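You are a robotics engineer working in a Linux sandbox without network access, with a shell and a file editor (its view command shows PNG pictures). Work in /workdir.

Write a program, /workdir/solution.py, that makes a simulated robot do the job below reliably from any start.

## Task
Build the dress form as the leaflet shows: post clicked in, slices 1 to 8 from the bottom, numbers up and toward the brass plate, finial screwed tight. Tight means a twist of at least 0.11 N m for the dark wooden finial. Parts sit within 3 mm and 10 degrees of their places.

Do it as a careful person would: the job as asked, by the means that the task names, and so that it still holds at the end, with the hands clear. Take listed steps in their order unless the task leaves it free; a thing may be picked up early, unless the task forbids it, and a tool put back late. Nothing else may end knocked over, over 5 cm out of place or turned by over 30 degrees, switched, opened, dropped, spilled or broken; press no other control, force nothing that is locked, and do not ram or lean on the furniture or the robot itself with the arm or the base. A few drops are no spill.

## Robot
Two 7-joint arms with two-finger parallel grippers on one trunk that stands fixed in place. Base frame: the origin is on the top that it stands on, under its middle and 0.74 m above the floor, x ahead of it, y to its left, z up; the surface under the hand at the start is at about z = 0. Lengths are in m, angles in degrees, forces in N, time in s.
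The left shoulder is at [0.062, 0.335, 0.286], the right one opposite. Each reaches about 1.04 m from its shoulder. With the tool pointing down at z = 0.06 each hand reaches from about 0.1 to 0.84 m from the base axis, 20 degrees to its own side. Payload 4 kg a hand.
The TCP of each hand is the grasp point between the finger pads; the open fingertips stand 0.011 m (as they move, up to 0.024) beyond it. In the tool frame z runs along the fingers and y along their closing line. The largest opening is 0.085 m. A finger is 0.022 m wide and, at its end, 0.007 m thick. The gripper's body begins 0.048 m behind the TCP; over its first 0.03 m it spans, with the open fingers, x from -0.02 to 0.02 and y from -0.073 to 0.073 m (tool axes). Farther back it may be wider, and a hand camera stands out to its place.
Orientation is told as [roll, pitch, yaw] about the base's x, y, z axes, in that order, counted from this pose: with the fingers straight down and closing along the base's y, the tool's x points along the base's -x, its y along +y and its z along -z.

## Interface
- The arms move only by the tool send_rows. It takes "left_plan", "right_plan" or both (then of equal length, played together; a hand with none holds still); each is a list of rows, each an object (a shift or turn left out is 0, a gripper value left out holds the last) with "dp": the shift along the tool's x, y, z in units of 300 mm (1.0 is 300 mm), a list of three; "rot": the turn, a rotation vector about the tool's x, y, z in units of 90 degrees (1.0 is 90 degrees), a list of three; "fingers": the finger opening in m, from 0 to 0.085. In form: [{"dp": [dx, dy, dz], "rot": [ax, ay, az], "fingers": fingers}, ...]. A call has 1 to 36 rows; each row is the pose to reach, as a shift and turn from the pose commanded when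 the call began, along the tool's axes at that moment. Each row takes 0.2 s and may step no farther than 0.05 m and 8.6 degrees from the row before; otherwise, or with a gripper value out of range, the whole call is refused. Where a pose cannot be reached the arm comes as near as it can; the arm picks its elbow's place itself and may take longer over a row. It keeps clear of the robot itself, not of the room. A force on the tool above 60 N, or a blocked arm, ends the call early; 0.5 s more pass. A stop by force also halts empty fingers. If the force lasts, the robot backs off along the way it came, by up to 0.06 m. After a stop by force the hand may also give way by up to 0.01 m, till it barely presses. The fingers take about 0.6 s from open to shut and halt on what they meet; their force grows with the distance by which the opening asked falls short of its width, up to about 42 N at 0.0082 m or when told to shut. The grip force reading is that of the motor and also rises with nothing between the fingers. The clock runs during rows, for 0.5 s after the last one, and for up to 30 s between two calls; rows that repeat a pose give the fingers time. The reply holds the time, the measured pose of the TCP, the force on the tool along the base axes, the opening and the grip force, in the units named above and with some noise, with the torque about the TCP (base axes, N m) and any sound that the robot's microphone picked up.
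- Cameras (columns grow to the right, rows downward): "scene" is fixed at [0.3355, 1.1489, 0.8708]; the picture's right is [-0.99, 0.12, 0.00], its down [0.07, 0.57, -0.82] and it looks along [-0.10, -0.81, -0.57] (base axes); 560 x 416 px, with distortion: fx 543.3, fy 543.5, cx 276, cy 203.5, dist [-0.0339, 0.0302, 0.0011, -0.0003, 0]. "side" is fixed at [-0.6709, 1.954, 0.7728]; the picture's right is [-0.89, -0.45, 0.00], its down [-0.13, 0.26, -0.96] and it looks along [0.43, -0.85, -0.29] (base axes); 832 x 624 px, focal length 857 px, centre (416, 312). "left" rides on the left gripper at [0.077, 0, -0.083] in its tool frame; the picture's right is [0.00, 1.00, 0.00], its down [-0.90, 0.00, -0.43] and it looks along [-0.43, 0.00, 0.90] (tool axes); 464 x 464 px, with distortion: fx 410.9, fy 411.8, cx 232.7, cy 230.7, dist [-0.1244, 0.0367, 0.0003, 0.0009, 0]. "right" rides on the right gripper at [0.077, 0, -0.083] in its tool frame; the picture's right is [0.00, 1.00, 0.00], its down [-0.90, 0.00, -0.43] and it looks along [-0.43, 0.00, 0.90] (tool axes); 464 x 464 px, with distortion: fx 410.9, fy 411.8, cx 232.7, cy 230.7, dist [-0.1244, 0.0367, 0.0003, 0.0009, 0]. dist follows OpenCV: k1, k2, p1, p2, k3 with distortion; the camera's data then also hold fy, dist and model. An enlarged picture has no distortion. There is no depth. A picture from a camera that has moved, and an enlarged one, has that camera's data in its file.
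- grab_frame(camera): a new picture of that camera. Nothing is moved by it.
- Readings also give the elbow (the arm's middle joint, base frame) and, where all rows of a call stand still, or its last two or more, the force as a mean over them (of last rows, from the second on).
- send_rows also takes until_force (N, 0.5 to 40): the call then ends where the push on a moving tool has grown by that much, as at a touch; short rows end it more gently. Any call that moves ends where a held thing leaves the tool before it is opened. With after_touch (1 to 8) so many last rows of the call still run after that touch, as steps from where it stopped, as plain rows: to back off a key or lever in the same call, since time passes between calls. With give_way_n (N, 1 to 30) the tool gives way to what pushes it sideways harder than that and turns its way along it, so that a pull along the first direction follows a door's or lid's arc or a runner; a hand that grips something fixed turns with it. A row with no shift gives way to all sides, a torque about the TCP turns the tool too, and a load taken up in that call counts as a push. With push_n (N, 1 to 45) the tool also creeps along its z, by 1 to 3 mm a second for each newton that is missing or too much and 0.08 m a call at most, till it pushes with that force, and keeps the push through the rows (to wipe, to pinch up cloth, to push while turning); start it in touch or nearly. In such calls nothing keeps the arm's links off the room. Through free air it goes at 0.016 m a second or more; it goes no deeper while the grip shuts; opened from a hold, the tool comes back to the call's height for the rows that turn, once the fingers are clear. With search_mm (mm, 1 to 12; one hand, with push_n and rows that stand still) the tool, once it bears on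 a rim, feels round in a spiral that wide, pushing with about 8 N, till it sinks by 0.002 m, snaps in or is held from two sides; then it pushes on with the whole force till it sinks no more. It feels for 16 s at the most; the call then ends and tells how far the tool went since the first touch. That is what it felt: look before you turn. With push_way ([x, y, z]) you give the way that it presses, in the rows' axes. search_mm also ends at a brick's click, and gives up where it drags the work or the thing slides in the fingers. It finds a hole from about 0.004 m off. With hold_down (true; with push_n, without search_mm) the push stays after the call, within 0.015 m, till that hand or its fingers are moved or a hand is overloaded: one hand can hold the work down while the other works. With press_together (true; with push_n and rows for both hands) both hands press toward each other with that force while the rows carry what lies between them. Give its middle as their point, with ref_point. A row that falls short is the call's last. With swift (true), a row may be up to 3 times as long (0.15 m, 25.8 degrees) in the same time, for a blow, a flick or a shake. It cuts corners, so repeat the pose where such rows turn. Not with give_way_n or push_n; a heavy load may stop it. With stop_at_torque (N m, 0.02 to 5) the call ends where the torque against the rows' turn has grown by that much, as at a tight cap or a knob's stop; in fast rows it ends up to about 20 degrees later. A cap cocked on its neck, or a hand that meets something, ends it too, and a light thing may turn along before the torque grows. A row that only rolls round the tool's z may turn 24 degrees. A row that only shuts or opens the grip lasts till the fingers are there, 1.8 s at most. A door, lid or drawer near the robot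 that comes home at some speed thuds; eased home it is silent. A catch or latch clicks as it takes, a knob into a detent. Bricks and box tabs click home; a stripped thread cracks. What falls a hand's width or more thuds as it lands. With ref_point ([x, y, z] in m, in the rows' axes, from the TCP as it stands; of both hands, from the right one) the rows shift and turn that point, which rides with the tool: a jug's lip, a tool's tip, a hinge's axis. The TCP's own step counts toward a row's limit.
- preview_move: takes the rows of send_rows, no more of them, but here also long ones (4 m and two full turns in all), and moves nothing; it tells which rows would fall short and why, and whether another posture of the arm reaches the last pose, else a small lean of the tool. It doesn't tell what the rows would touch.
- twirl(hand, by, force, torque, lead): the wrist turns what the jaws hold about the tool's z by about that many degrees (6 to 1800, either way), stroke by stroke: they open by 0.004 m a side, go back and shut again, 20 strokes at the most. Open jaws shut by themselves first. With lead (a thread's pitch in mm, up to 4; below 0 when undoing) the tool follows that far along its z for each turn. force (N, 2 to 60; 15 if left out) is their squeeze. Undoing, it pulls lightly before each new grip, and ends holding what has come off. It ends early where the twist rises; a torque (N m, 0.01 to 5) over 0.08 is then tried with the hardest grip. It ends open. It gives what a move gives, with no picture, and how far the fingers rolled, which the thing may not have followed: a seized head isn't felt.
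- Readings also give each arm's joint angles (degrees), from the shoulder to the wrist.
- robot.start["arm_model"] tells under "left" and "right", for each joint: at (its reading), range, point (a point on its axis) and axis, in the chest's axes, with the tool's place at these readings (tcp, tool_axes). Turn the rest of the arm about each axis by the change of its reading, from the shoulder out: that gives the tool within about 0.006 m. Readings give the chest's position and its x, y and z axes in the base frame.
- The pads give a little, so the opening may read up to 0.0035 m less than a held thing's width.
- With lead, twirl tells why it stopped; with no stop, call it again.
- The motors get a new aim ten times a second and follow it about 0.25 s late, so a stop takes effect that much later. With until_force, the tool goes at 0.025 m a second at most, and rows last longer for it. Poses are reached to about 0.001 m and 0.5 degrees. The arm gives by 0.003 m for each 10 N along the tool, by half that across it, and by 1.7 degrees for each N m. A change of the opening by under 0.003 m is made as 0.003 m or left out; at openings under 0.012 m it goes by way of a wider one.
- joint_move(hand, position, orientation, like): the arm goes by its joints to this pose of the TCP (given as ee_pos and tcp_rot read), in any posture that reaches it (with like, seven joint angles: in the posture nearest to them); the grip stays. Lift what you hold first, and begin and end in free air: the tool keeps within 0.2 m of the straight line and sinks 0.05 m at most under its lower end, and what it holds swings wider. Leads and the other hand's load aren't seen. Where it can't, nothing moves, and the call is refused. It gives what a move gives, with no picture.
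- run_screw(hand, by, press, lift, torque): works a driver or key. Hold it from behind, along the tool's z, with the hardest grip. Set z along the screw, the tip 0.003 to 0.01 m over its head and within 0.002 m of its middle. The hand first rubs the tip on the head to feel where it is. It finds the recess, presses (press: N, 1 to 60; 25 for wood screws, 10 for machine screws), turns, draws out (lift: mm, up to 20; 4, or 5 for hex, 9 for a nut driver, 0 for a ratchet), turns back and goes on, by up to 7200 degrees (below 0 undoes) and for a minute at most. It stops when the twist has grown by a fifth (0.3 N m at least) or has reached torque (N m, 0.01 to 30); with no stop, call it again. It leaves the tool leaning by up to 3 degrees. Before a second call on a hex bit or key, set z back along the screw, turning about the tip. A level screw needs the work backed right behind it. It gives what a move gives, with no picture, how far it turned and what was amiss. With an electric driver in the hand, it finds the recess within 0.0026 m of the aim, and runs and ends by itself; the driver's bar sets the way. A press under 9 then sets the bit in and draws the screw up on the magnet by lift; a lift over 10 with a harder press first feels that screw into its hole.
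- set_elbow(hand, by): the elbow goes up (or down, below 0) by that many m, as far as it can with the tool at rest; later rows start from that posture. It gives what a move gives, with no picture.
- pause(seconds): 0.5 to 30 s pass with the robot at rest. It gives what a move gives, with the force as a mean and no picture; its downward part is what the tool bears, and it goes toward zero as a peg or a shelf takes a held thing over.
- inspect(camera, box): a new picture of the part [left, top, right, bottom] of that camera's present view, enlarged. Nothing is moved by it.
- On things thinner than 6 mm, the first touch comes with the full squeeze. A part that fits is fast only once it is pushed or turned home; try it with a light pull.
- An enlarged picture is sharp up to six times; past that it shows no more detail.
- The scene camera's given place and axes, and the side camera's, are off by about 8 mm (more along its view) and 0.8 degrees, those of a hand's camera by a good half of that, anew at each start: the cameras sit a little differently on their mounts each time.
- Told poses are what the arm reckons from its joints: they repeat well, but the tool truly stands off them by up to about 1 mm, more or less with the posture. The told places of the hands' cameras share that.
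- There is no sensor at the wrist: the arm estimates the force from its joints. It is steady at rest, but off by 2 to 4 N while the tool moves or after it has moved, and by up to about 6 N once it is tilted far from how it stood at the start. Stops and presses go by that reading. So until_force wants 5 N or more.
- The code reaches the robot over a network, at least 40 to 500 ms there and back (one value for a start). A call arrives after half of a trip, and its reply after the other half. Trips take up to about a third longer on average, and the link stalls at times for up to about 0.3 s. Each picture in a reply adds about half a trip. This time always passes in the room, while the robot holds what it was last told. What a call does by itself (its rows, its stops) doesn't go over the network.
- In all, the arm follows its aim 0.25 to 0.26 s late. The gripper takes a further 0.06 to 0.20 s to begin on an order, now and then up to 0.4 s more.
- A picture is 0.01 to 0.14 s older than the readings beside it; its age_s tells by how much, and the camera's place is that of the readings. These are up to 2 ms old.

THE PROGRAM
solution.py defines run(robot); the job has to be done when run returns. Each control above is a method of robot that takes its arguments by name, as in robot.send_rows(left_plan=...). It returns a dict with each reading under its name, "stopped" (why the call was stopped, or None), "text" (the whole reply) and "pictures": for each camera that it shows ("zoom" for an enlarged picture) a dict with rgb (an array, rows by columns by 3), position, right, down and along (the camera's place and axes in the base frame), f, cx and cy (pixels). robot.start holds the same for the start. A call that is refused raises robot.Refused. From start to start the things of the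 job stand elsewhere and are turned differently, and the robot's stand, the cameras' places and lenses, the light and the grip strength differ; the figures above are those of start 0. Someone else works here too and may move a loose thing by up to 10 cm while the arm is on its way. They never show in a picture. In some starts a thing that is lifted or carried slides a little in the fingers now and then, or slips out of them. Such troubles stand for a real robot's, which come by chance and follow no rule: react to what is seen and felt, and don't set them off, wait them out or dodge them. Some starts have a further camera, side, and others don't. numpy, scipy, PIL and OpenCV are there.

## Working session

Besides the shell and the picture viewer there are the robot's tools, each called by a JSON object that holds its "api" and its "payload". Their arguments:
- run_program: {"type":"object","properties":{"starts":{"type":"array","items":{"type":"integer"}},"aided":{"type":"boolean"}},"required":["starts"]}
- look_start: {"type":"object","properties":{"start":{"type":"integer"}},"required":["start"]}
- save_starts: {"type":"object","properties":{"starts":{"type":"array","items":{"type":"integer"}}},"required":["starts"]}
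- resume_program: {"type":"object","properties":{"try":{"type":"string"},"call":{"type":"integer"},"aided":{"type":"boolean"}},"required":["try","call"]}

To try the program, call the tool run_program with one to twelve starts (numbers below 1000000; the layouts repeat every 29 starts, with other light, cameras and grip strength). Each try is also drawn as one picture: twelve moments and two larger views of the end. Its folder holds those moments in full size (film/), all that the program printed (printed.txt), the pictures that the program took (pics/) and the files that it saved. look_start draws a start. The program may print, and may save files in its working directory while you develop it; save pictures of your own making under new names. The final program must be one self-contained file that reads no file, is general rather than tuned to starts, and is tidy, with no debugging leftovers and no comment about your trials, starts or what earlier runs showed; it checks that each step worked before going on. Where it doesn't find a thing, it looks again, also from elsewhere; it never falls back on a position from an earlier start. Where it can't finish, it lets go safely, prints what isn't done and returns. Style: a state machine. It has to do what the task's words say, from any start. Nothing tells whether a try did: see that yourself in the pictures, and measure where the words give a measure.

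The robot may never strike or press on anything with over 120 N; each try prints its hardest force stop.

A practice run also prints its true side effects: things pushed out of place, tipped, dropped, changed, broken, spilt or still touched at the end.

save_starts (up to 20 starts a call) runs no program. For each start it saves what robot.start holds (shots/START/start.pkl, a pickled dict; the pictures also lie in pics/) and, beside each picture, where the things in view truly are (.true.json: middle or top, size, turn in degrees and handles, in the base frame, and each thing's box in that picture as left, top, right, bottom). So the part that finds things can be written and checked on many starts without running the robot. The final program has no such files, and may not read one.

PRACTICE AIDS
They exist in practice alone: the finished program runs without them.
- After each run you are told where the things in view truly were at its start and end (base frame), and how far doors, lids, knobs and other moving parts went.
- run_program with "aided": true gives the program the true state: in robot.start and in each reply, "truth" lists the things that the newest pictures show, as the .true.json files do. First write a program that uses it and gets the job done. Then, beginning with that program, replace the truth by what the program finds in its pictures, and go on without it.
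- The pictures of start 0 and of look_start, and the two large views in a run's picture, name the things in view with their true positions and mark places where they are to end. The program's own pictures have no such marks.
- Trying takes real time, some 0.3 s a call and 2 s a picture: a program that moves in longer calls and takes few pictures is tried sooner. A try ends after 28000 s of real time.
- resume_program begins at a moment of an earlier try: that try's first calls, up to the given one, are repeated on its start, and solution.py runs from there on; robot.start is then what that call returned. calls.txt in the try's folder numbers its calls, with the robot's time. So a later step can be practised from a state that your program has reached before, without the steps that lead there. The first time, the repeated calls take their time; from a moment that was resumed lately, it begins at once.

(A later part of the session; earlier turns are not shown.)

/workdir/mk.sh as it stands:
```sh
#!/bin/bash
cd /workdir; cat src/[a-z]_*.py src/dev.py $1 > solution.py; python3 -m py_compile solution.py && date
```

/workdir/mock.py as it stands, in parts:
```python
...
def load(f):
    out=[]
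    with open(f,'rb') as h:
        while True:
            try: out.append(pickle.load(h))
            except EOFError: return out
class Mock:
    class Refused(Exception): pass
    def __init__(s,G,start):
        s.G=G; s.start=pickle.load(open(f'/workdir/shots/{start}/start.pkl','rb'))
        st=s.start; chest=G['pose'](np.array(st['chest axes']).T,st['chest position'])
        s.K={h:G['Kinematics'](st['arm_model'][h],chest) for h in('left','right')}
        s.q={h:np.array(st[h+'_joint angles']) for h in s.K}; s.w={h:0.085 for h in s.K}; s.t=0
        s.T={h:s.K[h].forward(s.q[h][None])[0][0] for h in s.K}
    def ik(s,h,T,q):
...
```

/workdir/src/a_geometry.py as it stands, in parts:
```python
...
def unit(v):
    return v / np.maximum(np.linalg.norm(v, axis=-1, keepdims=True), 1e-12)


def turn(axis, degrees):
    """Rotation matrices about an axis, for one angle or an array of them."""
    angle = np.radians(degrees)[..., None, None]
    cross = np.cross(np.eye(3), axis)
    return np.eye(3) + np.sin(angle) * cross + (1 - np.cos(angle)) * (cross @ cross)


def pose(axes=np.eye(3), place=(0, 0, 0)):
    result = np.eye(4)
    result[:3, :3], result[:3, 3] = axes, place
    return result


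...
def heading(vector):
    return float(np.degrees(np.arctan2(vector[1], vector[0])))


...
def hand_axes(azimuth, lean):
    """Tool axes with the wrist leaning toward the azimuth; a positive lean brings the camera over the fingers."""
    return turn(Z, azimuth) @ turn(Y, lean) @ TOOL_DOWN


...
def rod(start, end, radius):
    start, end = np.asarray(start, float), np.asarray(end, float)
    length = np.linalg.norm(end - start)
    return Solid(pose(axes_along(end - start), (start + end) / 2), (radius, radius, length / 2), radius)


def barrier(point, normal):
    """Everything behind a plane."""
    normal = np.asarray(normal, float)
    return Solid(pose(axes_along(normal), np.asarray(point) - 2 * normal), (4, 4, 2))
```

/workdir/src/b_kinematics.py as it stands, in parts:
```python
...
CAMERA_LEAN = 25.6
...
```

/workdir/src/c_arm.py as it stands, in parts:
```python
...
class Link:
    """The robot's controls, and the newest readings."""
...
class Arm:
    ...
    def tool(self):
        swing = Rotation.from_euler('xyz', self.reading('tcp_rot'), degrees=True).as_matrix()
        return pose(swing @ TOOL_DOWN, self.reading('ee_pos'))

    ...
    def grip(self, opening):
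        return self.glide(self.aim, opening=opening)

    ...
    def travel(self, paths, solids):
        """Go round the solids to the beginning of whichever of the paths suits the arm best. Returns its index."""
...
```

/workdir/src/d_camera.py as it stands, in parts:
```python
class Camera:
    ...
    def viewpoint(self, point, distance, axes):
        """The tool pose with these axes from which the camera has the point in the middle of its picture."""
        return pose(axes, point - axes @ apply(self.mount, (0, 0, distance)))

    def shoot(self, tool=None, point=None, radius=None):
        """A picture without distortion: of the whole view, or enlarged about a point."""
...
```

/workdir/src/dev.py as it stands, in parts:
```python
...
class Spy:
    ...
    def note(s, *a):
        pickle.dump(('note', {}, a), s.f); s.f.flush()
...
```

```bash
cd /workdir && cat > exp1.py <<'E'
def truth_of(robot):
    return robot.start.get('truth') or []
def run(robot):
    robot=Spy(robot); link=Link(robot)
    arms={h:Arm(link,h) for h in('left','right')}
    room=[barrier((0,0,0.045),Z),barrier((0.72,0,0),-X),barrier((0,-0.62,0),Y),barrier((0.50,0,0),unit(np.array([-0.826,0,0.563])))]
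    def other(a): return arms['left' if a.name=='right' else 'right']
    extra=[]
    def solids(a): return room+extra+other(a).kinematics.solids(other(a).joints)
    def park(a):
        s=1 if a.name=='left' else -1
        a.travel([[pose(hand_axes(180,45)@turn(Z,r),(0.36,s*0.42,0.54))] for r in range(0,360,30)],solids(a))
    T=truth_of(robot)
    foot=[t for t in T if 'foot' in t['name']][0]['centre']
    room[2]=barrier((0,foot[1]-0.68,0),Y)
    for t in T:
        if 'metal post' in t['name'] and t['tilt']<20: extra.append(rod(np.array(t['centre'])-0.12*Z,np.array(t['centre'])+0.12*Z,0.02))
    def look(a,c,dist,rad,axes,tag):
        try:
            c=np.array(c)
            a.travel([[a.camera.viewpoint(c,dist,ax)] for ax in axes],solids(a))
            robot.note(tag); a.camera.shoot(a.tool,c,rad)
        except Trouble as e: print('skip',tag,e)
    park(arms['right'])
    for h,ys in (('left',(0.42,0.13)),('right',(-0.16,-0.45))):
        a=arms[h]; a.grip(0.002)
        for y in ys:
            a.travel([[a.camera.viewpoint(np.array([0.38,y,0]),0.52,hand_axes(180,CAMERA_LEAN))]],solids(a))
            robot.note('survey'); a.camera.shoot()
        a.grip(0.085)
        s=1 if h=='left' else -1
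        for az,lean,d in ((180,25.6,0.34),(-s*90,0,0.26),(0,25.6,0.24),(s*90,50,0.26),(s*90,0,0.26)):
            look(a,foot,d,0.075,[hand_axes(az,lean)],'foot')
        for t in T:
            c=t['centre']
            if (c[1]>foot[1])!=(h=='left') or any(w in t['name'] for w in('leaflet','board','foot')): continue
            down=[hand_axes(az,CAMERA_LEAN) for az in range(0,360,30)]
            if 'post' in t['name']: look(a,c,0.36 if t['tilt']>20 else 0.4,0.15,down,t)
            elif 'slice' in t['name']: look(a,c,0.24,0.065,down,t)
            else:
                look(a,c,0.22,0.04,down,t)
                az=heading(a.tool[:3,0])+180
                look(a,c,0.22,0.04,[hand_axes(az+d,0) for d in(-30,0,30)],t)
        if h=='left': park(a)
E
cat >> mock.py <<'E'
E
python3 - <<'E'
s=open('/workdir/mock.py').read()
s=s.replace("        st=s.start; chest","        s.start['truth']=truth(start)\n        st=s.start; chest")
s=s.replace("class Mock:","""def truth(start):
    import glob,json
    th={}
    for f in glob.glob(f'/workdir/shots/{start}/pics/*.true.json'):
        for t in json.load(open(f))['things']: th[(t['name'],tuple(t['centre']))]=t
    return list(th.values())
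class Mock:""")
open('/workdir/mock.py','w').write(s)
E
./mk.sh exp1.py; for s in 3 9 16 26; do python3 mock.py $s | grep -E "skip| t |REF" | cut -c1-150; done
```

```text
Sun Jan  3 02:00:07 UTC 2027
3 t 151.55771596466093
skip foot no clear way for the right arm
9 t 145.44386485881
16 t 147.2508464684527
skip {'name': 'long dark sleeve', 'centre': [0.473, 0.262, 0.026], 'size': [0.03, 0.03, 0.036], 'yaw': -19.0, 'tilt': 0, 'foot_top_z': [0.008, 0.044],
skip foot no clear way for the right arm
26 t 158.40146122943554
```

{"api": "run_program", "payload": {"starts": [1,3,8,9,16,17], "aided": true}}

```text
start 1: the program ran to its end; ended at 162 s after 76 calls; force stops 0; side effects: none; picture: runs/008_start1/film.png
truly, at the start (base frame, m): dress form foot middle [0.329, -0.03, 0.014], turned -100.0 degrees; long dark sleeve middle [0.47, 0.041, 0.015], turned -175.0 degrees; dress form slice middle [0.274, -0.372, 0.017], turned -111.0 degrees; dress form slice middle [0.351, 0.296, 0.017], turned 95.0 degrees; dress form slice middle [0.26, 0.102, 0.017], turned -104.0 degrees; dress form slice middle [0.352, -0.215, 0.017], turned -34.0 degrees; dress form slice middle [0.214, 0.297, 0.014], turned -134.0 degrees; dress form slice middle [0.366, -0.318, 0.017], turned 82.0 degrees; dress form slice middle [0.359, 0.132, 0.017], turned -86.0 degrees; dress form slice middle [0.217, -0.214, 0.015], turned 118.0 degrees; short pale neck middle [0.433, -0.215, 0.017], turned -169.0 degrees; brass neck disc middle [0.487, -0.169, 0.012], turned -83.0 degrees; flat metal post middle [0.465, 0.176, 0.018], turned 0.0 degrees; dark wooden finial middle [0.534, -0.284, 0.013], turned 163.0 degrees; dress form leaflet middle [0.623, -0.03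, 0.133], turned -90.0 degrees; finial board middle [0.358, -0.255, 0.009], turned -90.0 degrees
truly, at the end (base frame, m): dress form foot middle [0.329, -0.03, 0.014], turned -100.0 degrees; long dark sleeve middle [0.47, 0.041, 0.015], turned -175.0 degrees; dress form slice middle [0.274, -0.372, 0.017], turned -111.0 degrees; dress form slice middle [0.351, 0.296, 0.017], turned 95.0 degrees; dress form slice middle [0.26, 0.102, 0.017], turned -104.0 degrees; dress form slice middle [0.352, -0.215, 0.017], turned -34.0 degrees; dress form slice middle [0.214, 0.297, 0.014], turned -134.0 degrees; dress form slice middle [0.366, -0.318, 0.017], turned 82.0 degrees; dress form slice middle [0.359, 0.132, 0.017], turned -86.0 degrees; dress form slice middle [0.217, -0.214, 0.015], turned 118.0 degrees; short pale neck middle [0.433, -0.215, 0.017], turned -169.0 degrees; brass neck disc middle [0.487, -0.169, 0.012], turned -83.0 degrees; flat metal post middle [0.465, 0.176, 0.018], turned 0.0 degrees; dark wooden finial middle [0.534, -0.284, 0.013], turned 163.0 degrees; finial board middle [0.358, -0.255, 0.009], turned -90.0 degrees; dress form leaflet middle [0.623, -0.03, 0.133], turned -90.0 degrees
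F [-1.0, 1.8, -1.3] T [-0.03, -0.37, -0.23] w 0.0853 0.0 q [-11, 38, -49, 119, 74, 17, -9] dq 2 
   57 joint r 133.1 [0.3283, 0.0057, 0.1668] [0.2, 0.1, -90.1] F [1.4, -0.4, -2.2] T [-0.04, -0.02, 0.09] w 0.0853 0.0 q [16, 36, -53, 100, 33, 60, 7] dq 1 
   58 inspect {'camera': 'right', 'box': [113, 113, 350, 350]}
   59 joint r 141.1 [0.2901, -0.402, 0.1507] [0.1, 25.7, -59.9] F [0.7, -0.1, -1.3] T [0.14, 0.14, 0.19] w 0.0853 0.0 q [-59, 26, -36, 118, 0, 60, 143] dq 1 
   60 inspect {'camera': 'right', 'box': [122, 120, 344, 342]}
   61 joint r 143.6 [0.3687, -0.2447, 0.1499] [0.0, 25.4, -59.9] F [-1.2, -0.3, -0.6] T [-0.02, -0.22, -0.1] w 0.0853 0.0 q [-29, 28, -33, 114, -8, 53, 123] dq 1 
   62 inspect {'camera': 'right', 'box': [121, 118, 344, 341]}
   63 joint r 145.4 [0.3823, -0.3483, 0.1499] [0.1, 25.5, -59.9] F [0.4, 1.1, -1.4] T [0.04, -0.01, 0.04] w 0.0853 0.2 q [-40, 31, -30, 108, -3, 61, 133] dq 1 
   64 inspect {'camera': 'right', 'box': [122, 118, 344, 341]}
   65 joint r 148.0 [0.2509, -0.2143, 0.148] [0.1, 25.3, 0.0] F [1.0, 0.8, -0.6] T [-0.01, 0.03, 0.03] w 0.0853 0.0 q [-8, 26, -37, 120, 4, 60, 148] dq 2 
   66 inspect {'camera': 'right', 'box': [120, 118, 343, 341]}
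   67 joint r 150.8 [0.4498, -0.2454, 0.1303] [0.0, 25.8, -59.7] F [-0.2, 1.5, -2.3] T [-0.16, -0.18, 0.18] w 0.0853 0.1 q [-5, 34, -2, 101, -22, 61, 138] dq 2 
   68 inspect {'camera': 'right', 'box': [158, 155, 308, 305]}
   69 joint r 153.1 [0.4166, -0.2064, 0.1336] [0.2, 0.2, -29.6] F [0.6, 0.5, -2.1] T [-0.21, -0.09, 0.01] w 0.0853 0.0 q [17, 22, -1, 114, 0, 42, 130] dq 2 
   70 inspect {'camera': 'right', 'box': [157, 157, 307, 306]}
   71 joint r 155.6 [0.5033, -0.1984, 0.1247] [0.2, 25.7, -59.9] F [-0.1, 1.9, -1.5] T [-0.14, -0.03, -0.02] w 0.0853 0.0 q [2, 40, 2, 90, -26, 65, 133] dq 2 
   72 inspect {'camera': 'right', 'box': [157, 157, 307, 306]}
   73 joint r 158.1 [0.4704, -0.1607, 0.1294] [0.0, 0.0, -29.7] F [0.1, 0.0, -1.6] T [0.12, -0.06, 0.09] w 0.0853 0.0 q [22, 30, 0, 102, 0, 47, 127] dq 0 
   74 inspect {'camera': 'right', 'box': [159, 156, 308, 305]}
   75 joint r 161.5 [0.5165, -0.313, 0.1257] [0.0, 25.5, -120.0] F [0.7, 1.4, 0.0] T [-0.21, -0.03, -0.02] w 0.0853 0.0 q [-12, 29, 2, 112, -42, 39, 108] dq 2 
   76 inspect {'camera': 'right', 'box': [158, 155, 308, 305]}
skip {'name': 'dark wooden finial', 'centre': [0.534, -0.284, 0.013], 'size': [0.028, 0.028, 0.034], 'yaw': 163.0, 'tilt': 73, 'foot_top_z': [-0.01, 0.037]} no clear way for the right arm

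start 3: the program ran to its end; ended at 170 s after 79 calls; force stops 0; side effects: none; picture: runs/008_start3/film.png
truly, at the start (base frame, m): dress form foot middle [0.315, -0.22, 0.014], turned -90.0 degrees; long dark sleeve middle [0.503, 0.106, 0.022], turned -36.0 degrees; dress form slice middle [0.225, -0.505, 0.017], turned -34.0 degrees; dress form slice middle [0.361, 0.058, 0.017], turned 90.0 degrees; dress form slice middle [0.245, -0.096, 0.017], turned -36.0 degrees; dress form slice middle [0.332, -0.395, 0.017], turned 13.0 degrees; dress form slice middle [0.268, 0.101, 0.017], turned -92.0 degrees; dress form slice middle [0.366, -0.518, 0.017], turned 82.0 degrees; dress form slice middle [0.359, -0.068, 0.017], turned -86.0 degrees; dress form slice middle [0.218, -0.39, 0.016], turned 30.0 degrees; short pale neck middle [0.47, -0.597, 0.013], turned -64.0 degrees; brass neck disc middle [0.494, -0.441, 0.01], turned -170.0 degrees; flat metal post middle [0.473, 0.006, 0.017], turned 0.0 degrees; dark wooden finial middle [0.515, -0.54, 0.014], turned -52.0 degrees; dress form leaflet middle [0.626, -0.263, 0.133], turned -91.0 degrees; finial board middle [0.358, -0.455, 0.009], turned -90.0 degrees
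truly, at the end (base frame, m): dress form foot middle [0.315, -0.22, 0.014], turned -90.0 degrees; long dark sleeve middle [0.503, 0.106, 0.022], turned -36.0 degrees; dress form slice middle [0.225, -0.505, 0.017], turned -34.0 degrees; dress form slice middle [0.361, 0.058, 0.017], turned 90.0 degrees; dress form slice middle [0.245, -0.096, 0.017], turned -36.0 degrees; dress form slice middle [0.332, -0.395, 0.017], turned 13.0 degrees; dress form slice middle [0.268, 0.101, 0.017], turned -92.0 degrees; dress form slice middle [0.366, -0.518, 0.017], turned 82.0 degrees; dress form slice middle [0.359, -0.068, 0.017], turned -86.0 degrees; dress form slice middle [0.218, -0.39, 0.016], turned 30.0 degrees; short pale neck middle [0.47, -0.597, 0.013], turned -64.0 degrees; brass neck disc middle [0.494, -0.441, 0.01], turned -170.0 degrees; flat metal post middle [0.473, 0.006, 0.017], turned 0.0 degrees; dark wooden finial middle [0.515, -0.54, 0.014], turned -52.0 degrees; finial board middle [0.358, -0.455, 0.009], turned -90.0 degrees; dress form leaflet middle [0.626, -0.263, 0.133], turned -91.0 degrees
'right', 'box': [115, 113, 352, 350]}
   58 joint r 134.7 [0.3142, -0.1842, 0.1664] [0.1, -0.1, -90.2] F [2.3, -0.5, 0.6] T [0.05, 0.25, -0.07] w 0.0852 0.0 q [-25, 26, -72, 124, -147, -52, -156] dq 3 
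   59 inspect {'camera': 'right', 'box': [114, 112, 351, 349]}
   60 joint r 140.7 [0.2241, -0.5386, 0.1504] [0.0, 25.5, -90.0] F [1.1, 0.8, 1.1] T [-0.02, 0.06, 0.0] w 0.0852 0.1 q [-108, 46, -70, 113, -155, -68, -64] dq 2 
   61 inspect {'camera': 'right', 'box': [122, 119, 344, 341]}
   62 joint r 143.8 [0.3487, -0.4242, 0.15] [0.0, 25.4, -60.2] F [0.4, -0.7, 0.2] T [0.05, -0.14, 0.02] w 0.0852 0.0 q [-72, 48, -68, 107, -154, -70, -67] dq 1 
   63 inspect {'camera': 'right', 'box': [120, 118, 343, 341]}
   64 joint r 146.1 [0.382, -0.5481, 0.1497] [0.1, 25.5, -59.8] F [0.5, 0.4, 1.2] T [-0.17, -0.05, 0.04] w 0.0852 0.1 q [-73, 55, -63, 87, -150, -84, -53] dq 1 
   65 inspect {'camera': 'right', 'box': [122, 118, 345, 341]}
   66 joint r 149.1 [0.252, -0.3903, 0.1494] [0.1, 25.5, 0.2] F [0.8, -1.1, 0.9] T [0.14, -0.1, -0.14] w 0.0852 0.2 q [-53, 33, -59, 122, -153, -69, -23] dq 2 
   67 inspect {'camera': 'right', 'box': [121, 118, 343, 341]}
   68 joint r 154.6 [0.4877, -0.569, 0.1258] [0.3, 25.6, 60.1] F [0.6, -0.3, 0.3] T [-0.04, 0.06, -0.03] w 0.0852 0.0 q [-15, 40, -2, 90, -150, -61, 56] dq 2 
   69 inspect {'camera': 'right', 'box': [158, 157, 308, 306]}
   70 joint r 158.1 [0.4608, -0.6137, 0.1296] [0.2, 0.2, 60.2] F [1.0, -0.7, 0.1] T [0.12, 0.23, -0.08] w 0.0852 0.1 q [-62, 44, -47, 91, -143, -61, 65] dq 1 
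   71 inspect {'camera': 'right', 'box': [157, 157, 306, 307]}
   72 joint r 161.5 [0.4775, -0.4114, 0.1234] [0.1, 25.8, 120.3] F [1.6, -0.6, 2.2] T [0.27, 0.36, -0.14] w 0.0852 0.0 q [-17, 29, -31, 120, -115, -44, 58] dq 1 
   73 inspect {'camera': 'right', 'box': [158, 156, 307, 305]}
   74 joint r 164.2 [0.4947, -0.4597, 0.1261] [-0.1, 0.0, 90.5] F [1.4, 0.3, -0.1] T [0.09, 0.18, 0.0] w 0.0852 0.0 q [-47, 41, -50, 99, -142, -57, 73] dq 1 
   75 inspect {'camera': 'right', 'box': [158, 156, 308, 306]}
   76 joint r 166.8 [0.5153, -0.5067, 0.1274] [-0.1, 25.8, 89.7] F [1.4, 1.0, -0.4] T [-0.21, 0.26, -0.11] w 0.0852 0.0 q [-22, 37, -26, 100, -128, -57, 56] dq 1 
   77 inspect {'camera': 'right', 'box': [157, 157, 307, 306]}
   78 joint r 169.6 [0.5059, -0.5568, 0.1303] [-0.2, 0.0, 59.8] F [0.7, -0.6, 0.2] T [0.05, 0.11, -0.04] w 0.0852 0.1 q [-53, 45, -46, 89, -143, -61, 57] dq 1 
   79 inspect {'camera': 'right', 'box': [158, 157, 308, 306]}

start 8: the program ran to its end; ended at 156 s after 75 calls; force stops 0; side effects: none; picture: runs/008_start8/film.png
truly, at the start (base frame, m): dress form foot middle [0.278, 0.067, 0.014], turned 178.0 degrees; long dark sleeve middle [0.451, 0.191, 0.026], turned -51.0 degrees; dress form slice middle [0.273, -0.262, 0.017], turned 155.0 degrees; dress form slice middle [0.387, 0.397, 0.017], turned -86.0 degrees; dress form slice middle [0.243, 0.267, 0.017], turned -127.0 degrees; dress form slice middle [0.336, -0.059, 0.017], turned -137.0 degrees; dress form slice middle [0.217, 0.399, 0.015], turned 6.0 degrees; dress form slice middle [0.362, -0.176, 0.017], turned 180.0 degrees; dress form slice middle [0.37, 0.265, 0.017], turned -178.0 degrees; dress form slice middle [0.22, -0.139, 0.015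], turned 78.0 degrees; short pale neck middle [0.446, -0.179, 0.017], turned -162.0 degrees; brass neck disc middle [0.417, -0.291, 0.01], turned -4.0 degrees; flat metal post middle [0.509, 0.451, 0.01], turned 10.0 degrees; dark wooden finial middle [0.46, -0.089, 0.022], turned 43.0 degrees; dress form leaflet middle [0.629, 0.09, 0.133], turned -90.0 degrees; finial board middle [0.358, -0.155, 0.009], turned -90.0 degrees
truly, at the end (base frame, m): dress form foot middle [0.278, 0.067, 0.014], turned 178.0 degrees; long dark sleeve middle [0.451, 0.191, 0.026], turned -51.0 degrees; dress form slice middle [0.273, -0.262, 0.017], turned 155.0 degrees; dress form slice middle [0.387, 0.397, 0.017], turned -86.0 degrees; dress form slice middle [0.243, 0.267, 0.017], turned -127.0 degrees; dress form slice middle [0.336, -0.059, 0.017], turned -137.0 degrees; dress form slice middle [0.217, 0.399, 0.015], turned 6.0 degrees; dress form slice middle [0.362, -0.176, 0.017], turned 180.0 degrees; dress form slice middle [0.37, 0.265, 0.017], turned -178.0 degrees; dress form slice middle [0.22, -0.139, 0.015], turned 78.0 degrees; short pale neck middle [0.446, -0.179, 0.017], turned -162.0 degrees; brass neck disc middle [0.417, -0.291, 0.01], turned -4.0 degrees; flat metal post middle [0.509, 0.451, 0.01], turned 10.0 degrees; dark wooden finial middle [0.46, -0.089, 0.022], turned 43.0 degrees; finial board middle [0.358, -0.155, 0.009], turned -90.0 degrees; dress form leaflet middle [0.629, 0.09, 0.133], turned -90.0 degrees
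, -0.31, -0.32] w 0.0852 0.1 q [61, 34, 5, 88, 38, 23, 12] dq 1 
   54 joint r 127.5 [0.2767, 0.1027, 0.1663] [0.2, 0.1, -90.0] F [0.0, 1.4, 0.0] T [-0.01, -0.04, 0.02] w 0.0852 0.0 q [62, 31, -1, 91, 1, 57, 25] dq 2 
   55 inspect {'camera': 'right', 'box': [114, 113, 351, 350]}
   56 joint r 134.4 [0.3022, -0.2794, 0.1502] [-0.1, 25.7, -30.0] F [1.3, 0.0, -2.1] T [0.35, 0.39, -0.05] w 0.0852 0.0 q [-29, 27, -35, 117, 0, 60, 143] dq 1 
   57 inspect {'camera': 'right', 'box': [121, 119, 344, 342]}
   58 joint r 137.6 [0.3525, -0.0884, 0.1506] [0.3, 25.6, -59.7] F [-1.0, -1.5, -0.9] T [0.44, -0.24, -0.09] w 0.0852 0.0 q [18, 24, -1, 114, -32, 50, 124] dq 1 
   59 inspect {'camera': 'right', 'box': [120, 120, 342, 342]}
   60 joint r 139.5 [0.3786, -0.206, 0.1494] [-0.1, 25.6, -60.0] F [0.7, 0.5, -0.3] T [0.07, 0.12, -0.02] w 0.0852 0.1 q [2, 25, 1, 113, -27, 57, 137] dq 2 
   61 inspect {'camera': 'right', 'box': [121, 118, 344, 341]}
   62 joint r 141.4 [0.2482, -0.1561, 0.1479] [0.2, 25.4, -29.7] F [0.4, -1.1, -0.4] T [0.36, -0.05, -0.03] w 0.0852 0.1 q [16, 19, -2, 125, -22, 54, 146] dq 3 
   63 inspect {'camera': 'right', 'box': [120, 120, 343, 343]}
   64 joint r 143.6 [0.4623, -0.2088, 0.1302] [0.0, 25.8, -60.0] F [-0.7, 0.0, -1.1] T [0.24, -0.02, -0.08] w 0.0852 0.0 q [0, 35, 0, 98, -25, 61, 135] dq 0 
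   65 inspect {'camera': 'right', 'box': [158, 156, 307, 306]}
   66 joint r 146.0 [0.4299, -0.1703, 0.1336] [0.0, -0.1, -30.2] F [-1.8, -0.3, -0.4] T [0.17, -0.38, -0.07] w 0.0852 0.1 q [23, 25, 0, 109, 0, 44, 126] dq 0 
   67 inspect {'camera': 'right', 'box': [157, 155, 307, 305]}
   68 joint r 148.8 [0.4328, -0.321, 0.1233] [0.0, 25.7, -60.1] F [-0.7, 1.3, 0.4] T [0.15, -0.1, -0.14] w 0.0852 0.1 q [-14, 34, -1, 102, -20, 62, 145] dq 1 
   69 inspect {'camera': 'right', 'box': [159, 156, 308, 305]}
   70 joint r 151.0 [0.4006, -0.2818, 0.1268] [0.1, 0.0, -29.9] F [-0.2, -1.0, -1.1] T [0.29, -0.06, 0.04] w 0.0852 0.0 q [7, 20, 0, 120, 0, 39, 142] dq 0 
   71 inspect {'camera': 'right', 'box': [156, 156, 306, 306]}
   72 joint r 153.5 [0.4759, -0.1185, 0.1348] [-0.1, 25.6, -59.9] F [0.1, -0.8, -1.0] T [0.38, 0.03, -0.05] w 0.0852 0.1 q [10, 37, 0, 93, -27, 60, 125] dq 1 
   73 inspect {'camera': 'right', 'box': [158, 156, 308, 306]}
   74 joint r 156.0 [0.4436, -0.0807, 0.1388] [0.2, -0.1, -29.9] F [-0.3, -0.2, -1.1] T [0.24, -0.07, -0.04] w 0.0852 0.0 q [33, 30, 0, 99, 0, 50, 117] dq 1 
   75 inspect {'camera': 'right', 'box': [157, 155, 307, 305]}

start 9: the program ran to its end; ended at 150 s after 74 calls; force stops 0; side effects: none; picture: runs/008_start9/film.png
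truly, at the start (base frame, m): dress form foot middle [0.29, -0.213, 0.014], turned -88.0 degrees; long dark sleeve middle [0.45, -0.008, 0.026], turned -54.0 degrees; dress form slice middle [0.25, -0.545, 0.017], turned -43.0 degrees; dress form slice middle [0.362, 0.112, 0.017], turned -11.0 degrees; dress form slice middle [0.229, -0.045, 0.017], turned 143.0 degrees; dress form slice middle [0.38, -0.37, 0.017], turned 67.0 degrees; dress form slice middle [0.239, 0.106, 0.017], turned -157.0 degrees; dress form slice middle [0.381, -0.505, 0.017], turned 29.0 degrees; dress form slice middle [0.36, -0.08, 0.017], turned -107.0 degrees; dress form slice middle [0.226, -0.408, 0.015], turned -63.0 degrees; short pale neck middle [0.463, -0.579, 0.017], turned -124.0 degrees; brass neck disc middle [0.493, -0.487, 0.012], turned 34.0 degrees; flat metal post middle [0.467, 0.131, 0.015], turned 92.0 degrees; dark wooden finial middle [0.462, -0.349, 0.022], turned 160.0 degrees; dress form leaflet middle [0.62, -0.225, 0.133], turned -87.0 degrees; finial board middle [0.369, -0.465, 0.009], turned -90.0 degrees
truly, at the end (base frame, m): dress form foot middle [0.29, -0.213, 0.014], turned -88.0 degrees; long dark sleeve middle [0.45, -0.008, 0.026], turned -54.0 degrees; dress form slice middle [0.25, -0.545, 0.017], turned -43.0 degrees; dress form slice middle [0.362, 0.112, 0.017], turned -11.0 degrees; dress form slice middle [0.229, -0.045, 0.017], turned 143.0 degrees; dress form slice middle [0.38, -0.37, 0.017], turned 67.0 degrees; dress form slice middle [0.239, 0.106, 0.017], turned -157.0 degrees; dress form slice middle [0.381, -0.505, 0.017], turned 29.0 degrees; dress form slice middle [0.36, -0.08, 0.017], turned -107.0 degrees; dress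 form slice middle [0.226, -0.408, 0.015], turned -63.0 degrees; short pale neck middle [0.463, -0.579, 0.017], turned -124.0 degrees; brass neck disc middle [0.493, -0.487, 0.012], turned 34.0 degrees; flat metal post middle [0.467, 0.131, 0.015], turned 92.0 degrees; dark wooden finial middle [0.462, -0.349, 0.022], turned 160.0 degrees; finial board middle [0.369, -0.465, 0.009], turned -90.0 degrees; dress form leaflet middle [0.62, -0.225, 0.133], turned -87.0 degrees
ht', 'box': [114, 113, 351, 350]}
   53 joint r 118.0 [0.2902, -0.1767, 0.1665] [0.1, 0.1, -90.2] F [0.3, 0.7, 0.0] T [-0.02, 0.04, -0.11] w 0.0853 0.1 q [-15, 15, -57, 126, -161, -46, -144] dq 0 
   54 inspect {'camera': 'right', 'box': [114, 113, 350, 350]}
   55 joint r 123.2 [0.2499, -0.5785, 0.1503] [-0.1, 25.3, -90.2] F [0.5, 1.2, 1.1] T [-0.26, 0.09, -0.08] w 0.0853 0.2 q [-103, 48, -66, 104, -155, -72, -62] dq 2 
   56 inspect {'camera': 'right', 'box': [122, 118, 344, 341]}
   57 joint r 126.7 [0.4092, -0.3867, 0.15] [-0.1, 25.7, -30.1] F [-0.2, 1.7, 0.4] T [-0.33, 0.0, 0.01] w 0.0853 0.0 q [-49, 51, -62, 93, -151, -82, -50] dq 1 
   58 inspect {'camera': 'right', 'box': [121, 120, 344, 342]}
   59 joint r 128.8 [0.4103, -0.5223, 0.1501] [0.2, 25.8, -30.1] F [0.9, 2.0, 0.8] T [-0.22, 0.14, 0.09] w 0.0853 0.0 q [-58, 55, -59, 82, -146, -91, -33] dq 2 
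   60 inspect {'camera': 'right', 'box': [121, 120, 343, 342]}
   61 joint r 131.5 [0.2593, -0.4077, 0.148] [-0.1, 25.5, -0.1] F [0.5, 1.3, 2.1] T [-0.11, 0.03, 0.11] w 0.0853 0.1 q [-53, 33, -57, 120, -152, -70, -21] dq 2 
   62 inspect {'camera': 'right', 'box': [121, 119, 344, 342]}
   63 joint r 135.2 [0.4921, -0.5624, 0.1294] [0.1, 25.6, 29.9] F [0.2, 1.2, 1.2] T [-0.14, 0.12, 0.02] w 0.0853 0.0 q [-28, 48, -21, 74, -147, -82, 29] dq 1 
   64 inspect {'camera': 'right', 'box': [157, 156, 307, 306]}
   65 joint r 137.8 [0.4466, -0.5885, 0.1334] [0.0, 0.1, 30.1] F [-0.3, 1.4, 0.6] T [-0.15, 0.02, -0.1] w 0.0853 0.0 q [-63, 41, -49, 96, -143, -59, 32] dq 0 
   66 inspect {'camera': 'right', 'box': [158, 157, 307, 306]}
   67 joint r 140.6 [0.4763, -0.458, 0.1255] [0.2, 25.6, 120.0] F [-0.6, -0.5, 1.5] T [0.35, -0.04, -0.07] w 0.0853 0.0 q [-25, 29, -31, 120, -114, -41, 64] dq 1 
   68 inspect {'camera': 'right', 'box': [157, 156, 306, 305]}
   69 joint r 143.2 [0.493, -0.5054, 0.1277] [-0.1, 0.2, 90.1] F [-1.3, 2.0, 1.4] T [-0.26, -0.1, -0.16] w 0.0853 0.0 q [-52, 42, -49, 96, -142, -58, 79] dq 1 
   70 inspect {'camera': 'right', 'box': [158, 157, 308, 307]}
   71 joint r 146.4 [0.4457, -0.3196, 0.1354] [0.0, 25.6, 120.0] F [0.3, -1.1, 1.1] T [0.36, 0.22, -0.06] w 0.0853 0.0 q [-4, 27, -34, 121, -122, -50, 49] dq 0 
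   72 inspect {'camera': 'right', 'box': [159, 156, 308, 305]}
   73 joint r 149.3 [0.4617, -0.3676, 0.1387] [0.3, -0.1, 89.9] F [0.2, 0.3, 0.9] T [-0.07, 0.12, -0.02] w 0.0853 0.0 q [-42, 37, -55, 107, -142, -55, 59] dq 1 
   74 inspect {'camera': 'right', 'box': [156, 156, 305, 305]}

start 16: the program ran to its end; ended at 154 s after 78 calls; force stops 0; side effects: none; picture: runs/008_start16/film.png
truly, at the start (base frame, m): dress form foot middle [0.353, -0.132, 0.014], turned 145.0 degrees; long dark sleeve middle [0.45, 0.03, 0.026], turned 90.0 degrees; dress form slice middle [0.22, -0.429, 0.016], turned -171.0 degrees; dress form slice middle [0.359, 0.207, 0.017], turned -23.0 degrees; dress form slice middle [0.233, 0.066, 0.017], turned -62.0 degrees; dress form slice middle [0.395, -0.266, 0.017], turned 50.0 degrees; dress form slice middle [0.237, 0.171, 0.017], turned -32.0 degrees; dress form slice middle [0.368, -0.382, 0.017], turned 167.0 degrees; dress form slice middle [0.359, 0.032, 0.017], turned -86.0 degrees; dress form slice middle [0.288, -0.302, 0.017], turned 177.0 degrees; short pale neck middle [0.497, -0.435, 0.014], turned 108.0 degrees; brass neck disc middle [0.466, -0.368, 0.012], turned 18.0 degrees; flat metal post middle [0.493, 0.091, 0.015], turned 76.0 degrees; dark wooden finial middle [0.499, -0.231, 0.016], turned -2.0 degrees; dress form leaflet middle [0.623, -0.13, 0.133], turned -90.0 degrees; post board middle [0.358, 0.095, 0.016], turned -90.0 degrees
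truly, at the end (base frame, m): dress form foot middle [0.353, -0.132, 0.014], turned 145.0 degrees; long dark sleeve middle [0.45, 0.03, 0.026], turned 90.0 degrees; dress form slice middle [0.22, -0.429, 0.016], turned -171.0 degrees; dress form slice middle [0.359, 0.207, 0.017], turned -23.0 degrees; dress form slice middle [0.233, 0.066, 0.017], turned -62.0 degrees; dress form slice middle [0.395, -0.266, 0.017], turned 50.0 degrees; dress form slice middle [0.237, 0.171, 0.017], turned -32.0 degrees; dress form slice middle [0.368, -0.382, 0.017], turned 167.0 degrees; dress form slice middle [0.359, 0.032, 0.017], turned -86.0 degrees; dress form slice middle [0.288, -0.302, 0.017], turned 177.0 degrees; short pale neck middle [0.497, -0.435, 0.014], turned 108.0 degrees; brass neck disc middle [0.466, -0.368, 0.012], turned 18.0 degrees; flat metal post middle [0.493, 0.091, 0.015], turned 76.0 degrees; dark wooden finial middle [0.499, -0.231, 0.016], turned -2.0 degrees; dress form leaflet middle [0.623, -0.13, 0.133], turned -90.0 degrees; finial board middle [0.358, -0.355, 0.009], turned -90.0 degrees
4, 47, -68, 122, -158, -40, -125] dq 2 
   57 joint r 120.4 [0.3532, -0.0965, 0.1665] [-0.1, 0.1, -89.8] F [0.6, 0.4, 0.3] T [-0.1, 0.01, 0.09] w 0.0848 0.0 q [10, 23, -37, 111, -161, -50, -146] dq 1 
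   58 inspect {'camera': 'right', 'box': [113, 113, 350, 350]}
   59 joint r 128.0 [0.2537, -0.4293, 0.1489] [-0.1, 25.6, -0.1] F [1.9, 0.0, -0.6] T [0.08, 0.41, 0.01] w 0.0848 0.0 q [-57, 33, -57, 120, -151, -71, -18] dq 2 
   60 inspect {'camera': 'right', 'box': [122, 120, 344, 342]}
   61 joint r 131.3 [0.4243, -0.2491, 0.1493] [0.0, 25.8, 29.9] F [0.5, 0.5, -0.8] T [0.01, 0.07, 0.08] w 0.0848 0.0 q [-9, 46, -46, 89, -150, -85, -14] dq 1 
   62 inspect {'camera': 'right', 'box': [120, 120, 343, 343]}
   63 joint r 133.2 [0.3971, -0.366, 0.1497] [0.1, 25.3, 29.9] F [0.5, -0.1, 0.0] T [0.1, 0.07, 0.09] w 0.0848 0.1 q [-26, 41, -47, 99, -146, -80, -5] dq 1 
   64 inspect {'camera': 'right', 'box': [121, 119, 344, 342]}
   65 joint r 135.1 [0.3178, -0.2854, 0.1497] [-0.1, 25.3, 29.9] F [1.1, -0.9, 0.5] T [0.27, 0.13, 0.13] w 0.0848 0.1 q [-19, 36, -53, 112, -152, -74, -19] dq 2 
   66 inspect {'camera': 'right', 'box': [122, 118, 345, 341]}
   67 joint r 138.8 [0.5144, -0.4059, 0.1271] [-0.1, 25.6, 59.7] F [-0.6, -0.6, 0.2] T [0.19, 0.0, 0.06] w 0.0848 0.1 q [-9, 43, -23, 86, -143, -74, 32] dq 1 
   68 inspect {'camera': 'right', 'box': [158, 156, 308, 305]}
   69 joint r 141.6 [0.4888, -0.4507, 0.1304] [0.0, -0.1, 59.8] F [0.8, 0.2, -0.1] T [-0.07, 0.13, -0.01] w 0.0848 0.1 q [-47, 40, -51, 100, -142, -56, 42] dq 0 
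   70 inspect {'camera': 'right', 'box': [159, 155, 308, 304]}
   71 joint r 144.6 [0.4497, -0.3384, 0.125] [0.1, 25.8, 119.9] F [-1.1, -3.0, 0.9] T [0.37, -0.18, 0.13] w 0.0848 0.1 q [-6, 28, -33, 122, -119, -48, 48] dq 0 
   72 inspect {'camera': 'right', 'box': [158, 157, 307, 306]}
   73 joint r 147.4 [0.4663, -0.3863, 0.1285] [0.1, 0.1, 90.0] F [1.2, 0.5, -0.8] T [-0.04, 0.16, -0.04] w 0.0848 0.1 q [-43, 38, -53, 107, -141, -54, 61] dq 0 
   74 inspect {'camera': 'right', 'box': [157, 157, 307, 306]}
   75 joint r 150.8 [0.47, -0.2137, 0.1291] [0.1, 25.6, 150.0] F [-1.0, -2.7, 1.1] T [0.31, -0.13, -0.01] w 0.0848 0.1 q [7, 28, -32, 121, -115, -43, 61] dq 0 
   76 inspect {'camera': 'right', 'box': [158, 156, 307, 306]}
   77 joint r 153.3 [0.5091, -0.2463, 0.1326] [0.1, 0.0, 119.7] F [0.1, -0.3, -0.1] T [-0.05, -0.06, -0.04] w 0.0848 0.0 q [-20, 41, -50, 98, -142, -58, 76] dq 1 
   78 inspect {'camera': 'right', 'box': [159, 156, 308, 305]}

start 17: the program ran to its end; ended at 137 s after 71 calls; force stops 0; side effects: none; picture: runs/008_start17/film.png
truly, at the start (base frame, m): dress form foot middle [0.325, -0.028, 0.014], turned -85.0 degrees; long dark sleeve middle [0.512, 0.18, 0.022], turned -97.0 degrees; dress form slice middle [0.255, -0.34, 0.017], turned 89.0 degrees; dress form slice middle [0.361, 0.258, 0.017], turned 90.0 degrees; dress form slice middle [0.271, 0.133, 0.017], turned -82.0 degrees; dress form slice middle [0.37, -0.167, 0.017], turned -8.0 degrees; dress form slice middle [0.266, 0.258, 0.017], turned -96.0 degrees; dress form slice middle [0.365, -0.32, 0.017], turned 81.0 degrees; dress form slice middle [0.359, 0.132, 0.017], turned -86.0 degrees; dress form slice middle [0.237, -0.178, 0.017],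 turned 146.0 degrees; short pale neck middle [0.463, -0.399, 0.014], turned -157.0 degrees; brass neck disc middle [0.494, -0.245, 0.01], turned 163.0 degrees; flat metal post middle [0.503, 0.043, 0.01], turned -7.0 degrees; dark wooden finial middle [0.474, -0.149, 0.022], turned 33.0 degrees; dress form leaflet middle [0.623, -0.03, 0.133], turned -90.0 degrees; finial board middle [0.358, -0.257, 0.009], turned -91.0 degrees
truly, at the end (base frame, m): dress form foot middle [0.325, -0.028, 0.014], turned -85.0 degrees; long dark sleeve middle [0.512, 0.18, 0.022], turned -97.0 degrees; dress form slice middle [0.255, -0.34, 0.017], turned 89.0 degrees; dress form slice middle [0.361, 0.258, 0.017], turned 90.0 degrees; dress form slice middle [0.271, 0.133, 0.017], turned -82.0 degrees; dress form slice middle [0.37, -0.167, 0.017], turned -8.0 degrees; dress form slice middle [0.266, 0.258, 0.017], turned -96.0 degrees; dress form slice middle [0.365, -0.32, 0.017], turned 81.0 degrees; dress form slice middle [0.359, 0.132, 0.017], turned -86.0 degrees; dress form slice middle [0.237, -0.178, 0.017], turned 146.0 degrees; short pale neck middle [0.463, -0.399, 0.014], turned -157.0 degrees; brass neck disc middle [0.494, -0.245, 0.01], turned 163.0 degrees; flat metal post middle [0.503, 0.043, 0.01], turned -7.0 degrees; dark wooden finial middle [0.474, -0.149, 0.022], turned 33.0 degrees; dress form leaflet middle [0.623, -0.03, 0.133], turned -90.0 degrees; finial board middle [0.358, -0.257, 0.009], turned -91.0 degrees
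361, 360]}
skip foot no clear way for the right arm
   50 joint r 108.2 [0.3244, 0.0076, 0.167] [0.2, -0.1, -90.0] F [-0.2, -0.3, 1.0] T [0.04, -0.03, -0.07] w 0.0853 0.0 q [90, 34, 59, 103, 146, -61, -109] dq 1 
   51 inspect {'camera': 'right', 'box': [114, 111, 350, 348]}
   52 joint r 114.3 [0.2711, -0.3692, 0.1498] [-0.4, 25.7, -60.3] F [0.5, 0.5, 1.2] T [0.15, 0.25, 0.09] w 0.0853 0.0 q [3, 22, 41, 126, 154, -64, -4] dq 1 
   53 inspect {'camera': 'right', 'box': [123, 120, 346, 343]}
   54 joint r 117.2 [0.3865, -0.1959, 0.1497] [-0.2, 25.5, -60.0] F [1.0, 1.2, 1.2] T [-0.24, -0.21, 0.16] w 0.0853 0.1 q [4, 26, 1, 112, 152, -57, -44] dq 2 
   55 inspect {'camera': 'right', 'box': [122, 119, 344, 342]}
   56 joint r 119.3 [0.3642, -0.3535, 0.1503] [0.2, 25.6, -89.7] F [0.1, 0.4, 2.7] T [-0.26, 0.09, 0.2] w 0.0853 0.1 q [-25, 20, 2, 121, 150, -54, -41] dq 2 
   57 inspect {'camera': 'right', 'box': [122, 120, 344, 342]}
   58 joint r 121.9 [0.2663, -0.1947, 0.1494] [-0.2, 25.3, -30.1] F [0.6, 0.6, 0.5] T [0.09, 0.07, 0.03] w 0.0853 0.1 q [12, 19, 0, 123, 160, -57, -28] dq 1 
   59 inspect {'camera': 'right', 'box': [121, 117, 344, 341]}
   60 joint r 124.7 [0.4456, -0.4285, 0.1268] [-0.1, 25.5, -120.2] F [0.6, 1.0, 1.3] T [-0.21, 0.17, 0.0] w 0.0853 0.1 q [-31, 27, 3, 115, 141, -46, -56] dq 3 
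   61 inspect {'camera': 'right', 'box': [158, 154, 307, 304]}
   62 joint r 128.4 [0.4628, -0.38, 0.1302] [-0.2, -0.1, -90.2] F [0.9, 0.4, 0.3] T [-0.29, -0.03, -0.04] w 0.0853 0.0 q [31, 35, 57, 110, 143, -54, -46] dq 0 
   63 inspect {'camera': 'right', 'box': [158, 156, 308, 306]}
   64 joint r 130.5 [0.4766, -0.2737, 0.1228] [0.1, 25.6, -119.9] F [-0.2, 0.8, 0.4] T [-0.24, -0.24, -0.04] w 0.0853 0.0 q [14, 27, 32, 121, 118, -45, -56] dq 1 
   65 inspect {'camera': 'right', 'box': [158, 156, 308, 305]}
   66 joint r 132.8 [0.4938, -0.2267, 0.1261] [0.0, -0.1, -90.0] F [0.1, 0.1, -0.8] T [-0.32, -0.08, 0.08] w 0.0853 0.1 q [47, 39, 53, 103, 143, -57, -69] dq 0 
   67 inspect {'camera': 'right', 'box': [157, 155, 307, 305]}
   68 joint r 134.8 [0.4738, -0.1827, 0.1349] [0.2, 25.6, -90.0] F [0.9, 0.7, -0.2] T [-0.02, -0.01, 0.05] w 0.0853 0.1 q [22, 31, 29, 110, 128, -56, -51] dq 1 
   69 inspect {'camera': 'right', 'box': [157, 156, 306, 305]}
   70 joint r 137.3 [0.464, -0.133, 0.138] [0.0, 0.0, -60.1] F [-0.1, 0.8, 0.5] T [-0.24, -0.08, -0.1] w 0.0853 0.1 q [59, 38, 53, 101, 144, -58, -53] dq 0 
   71 inspect {'camera': 'right', 'box': [158, 157, 308, 306]}
```

```bash
cd /workdir; d=$(ls -d runs/*/ | tail -1); grep -v inspect $d/printed.txt | cut -c1-200 | head -12; grep -h -E "skip|REF" runs/008*/printed.txt | cut -c1-150; grep -oh "dq [0-9]*" runs/008*/printed.txt | sort | uniq -c; ls -l --time-style=full-iso runs/008*/film.png
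```

```text
   1 joint r 4.1 [0.3604, -0.4202, 0.54] [26.4, -37.6, -39.0] F [-1.4, 0.4, 1.1] T [-0.03, -0.11, -0.43] w 0.0853 0.1 q [-122, 40, -153, 97, 38, 77, 126] dq 4 
   2 send_ l 5.6 [0.5431, 0.0297, 0.2894] [0.0, 0.0, 0.1] F [-0.6, -0.1, -0.1] T [0.03, -0.08, -0.01] w 0.0024 0.0 q [23, 38, -18, 56, 11, 86, 141]  
   3 joint l 11.9 [0.3455, 0.4196, 0.4117] [-0.3, 25.6, 179.7] F [0.3, -0.2, -2.1] T [0.16, -0.19, -0.11] w 0.0024 0.0 q [-29, -19, 1, 107, -12, 69, 32] dq 2 
   5 joint l 17.4 [0.3453, 0.1295, 0.4111] [0.1, 25.7, 179.8] F [-0.3, -0.2, -1.4] T [0.21, 0.05, -0.14] w 0.0024 0.0 q [49, -8, -2, 100, 20, 72, -55] dq 3 
   7 send_ l 19.0 [0.3454, 0.1298, 0.411] [0.1, 25.7, 179.8] F [-0.7, 0.1, -2.2] T [0.23, -0.27, 0.12] w 0.0853 0.0 q [49, -8, -2, 100, 20, 72, -55]  
   8 joint l 22.0 [0.2555, -0.2133, 0.2451] [0.0, 25.5, 179.9] F [-1.3, -1.8, 0.0] T [0.23, -0.17, 0.05] w 0.0853 0.0 q [83, 36, 0, 72, 27, 70, -92] dq 0 
   10 joint l 25.8 [0.2904, -0.1783, 0.165] [0.0, 0.1, -89.8] F [-1.0, 0.5, 0.3] T [-0.06, -0.13, -0.08] w 0.0853 0.0 q [77, 41, 23, 74, -16, 66, -143] dq 0 
   12 joint l 28.3 [0.4327, -0.2747, 0.1983] [33.3, 15.9, -129.3] F [0.2, 1.5, -0.9] T [-0.17, -0.13, -0.22] w 0.0853 0.1 q [84, 47, 27, 70, 11, 42, -121] dq 1 
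   13 joint l 30.6 [0.4525, -0.4136, 0.2213] [47.4, 30.9, -160.4] F [-1.3, 0.7, -0.8] T [0.23, -0.27, -0.2] w 0.0853 0.1 q [78, 51, 18, 67, 33, 14, -107] dq 1 
   14 joint l 33.0 [0.4895, -0.4572, 0.3039] [23.8, 66.0, 143.6] F [-3.0, 2.5, -1.1] T [-0.22, -0.39, 0.08] w 0.0853 0.1 q [69, 51, 19, 65, 65, -10, -87] dq 1 
   15 joint l 36.5 [0.2884, -0.4251, 0.2079] [-18.7, 48.6, 35.6] F [-0.7, 0.9, 0.9] T [-0.01, -0.35, -0.03] w 0.0853 0.2 q [63, 57, 15, 53, 110, -62, -70] dq 1 
   16 joint l 39.0 [0.324, -0.2126, 0.1454] [-0.2, 25.6, 0.0] F [-2.2, -1.3, 1.1] T [0.05, -0.49, -0.23] w 0.0853 0.0 q [60, 60, 20, 43, 143, -96, -45] dq 2 
skip {'name': 'dark wooden finial', 'centre': [0.534, -0.284, 0.013], 'size': [0.028, 0.028, 0.034], 'yaw': 163.0, 'tilt': 73, 'foot_top_z': [-0.01, 0
skip foot no clear way for the left arm
skip foot no clear way for the right arm
skip foot no clear way for the left arm
skip foot no clear way for the right arm
skip foot no clear way for the right arm
     39 dq 0
     87 dq 1
      2 dq 10
      1 dq 11
     62 dq 2
     24 dq 3
     17 dq 4
     12 dq 5
      3 dq 6
      1 dq 7
      1 dq 9
-rw-r--r-- 1 agent agent 1280294 1970-01-01 00:00:00.000000000 +0000 runs/008_start1/film.png
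-rw-r--r-- 1 agent agent 1200274 1970-01-01 00:00:00.000000000 +0000 runs/008_start16/film.png
-rw-r--r-- 1 agent agent 1346830 1970-01-01 00:00:00.000000000 +0000 runs/008_start17/film.png
-rw-r--r-- 1 agent agent 1033120 1970-01-01 00:00:00.000000000 +0000 runs/008_start3/film.png
-rw-r--r-- 1 agent agent 1211887 1970-01-01 00:00:00.000000000 +0000 runs/008_start8/film.png
-rw-r--r-- 1 agent agent 1293679 1970-01-01 00:00:00.000000000 +0000 runs/008_start9/film.png
```

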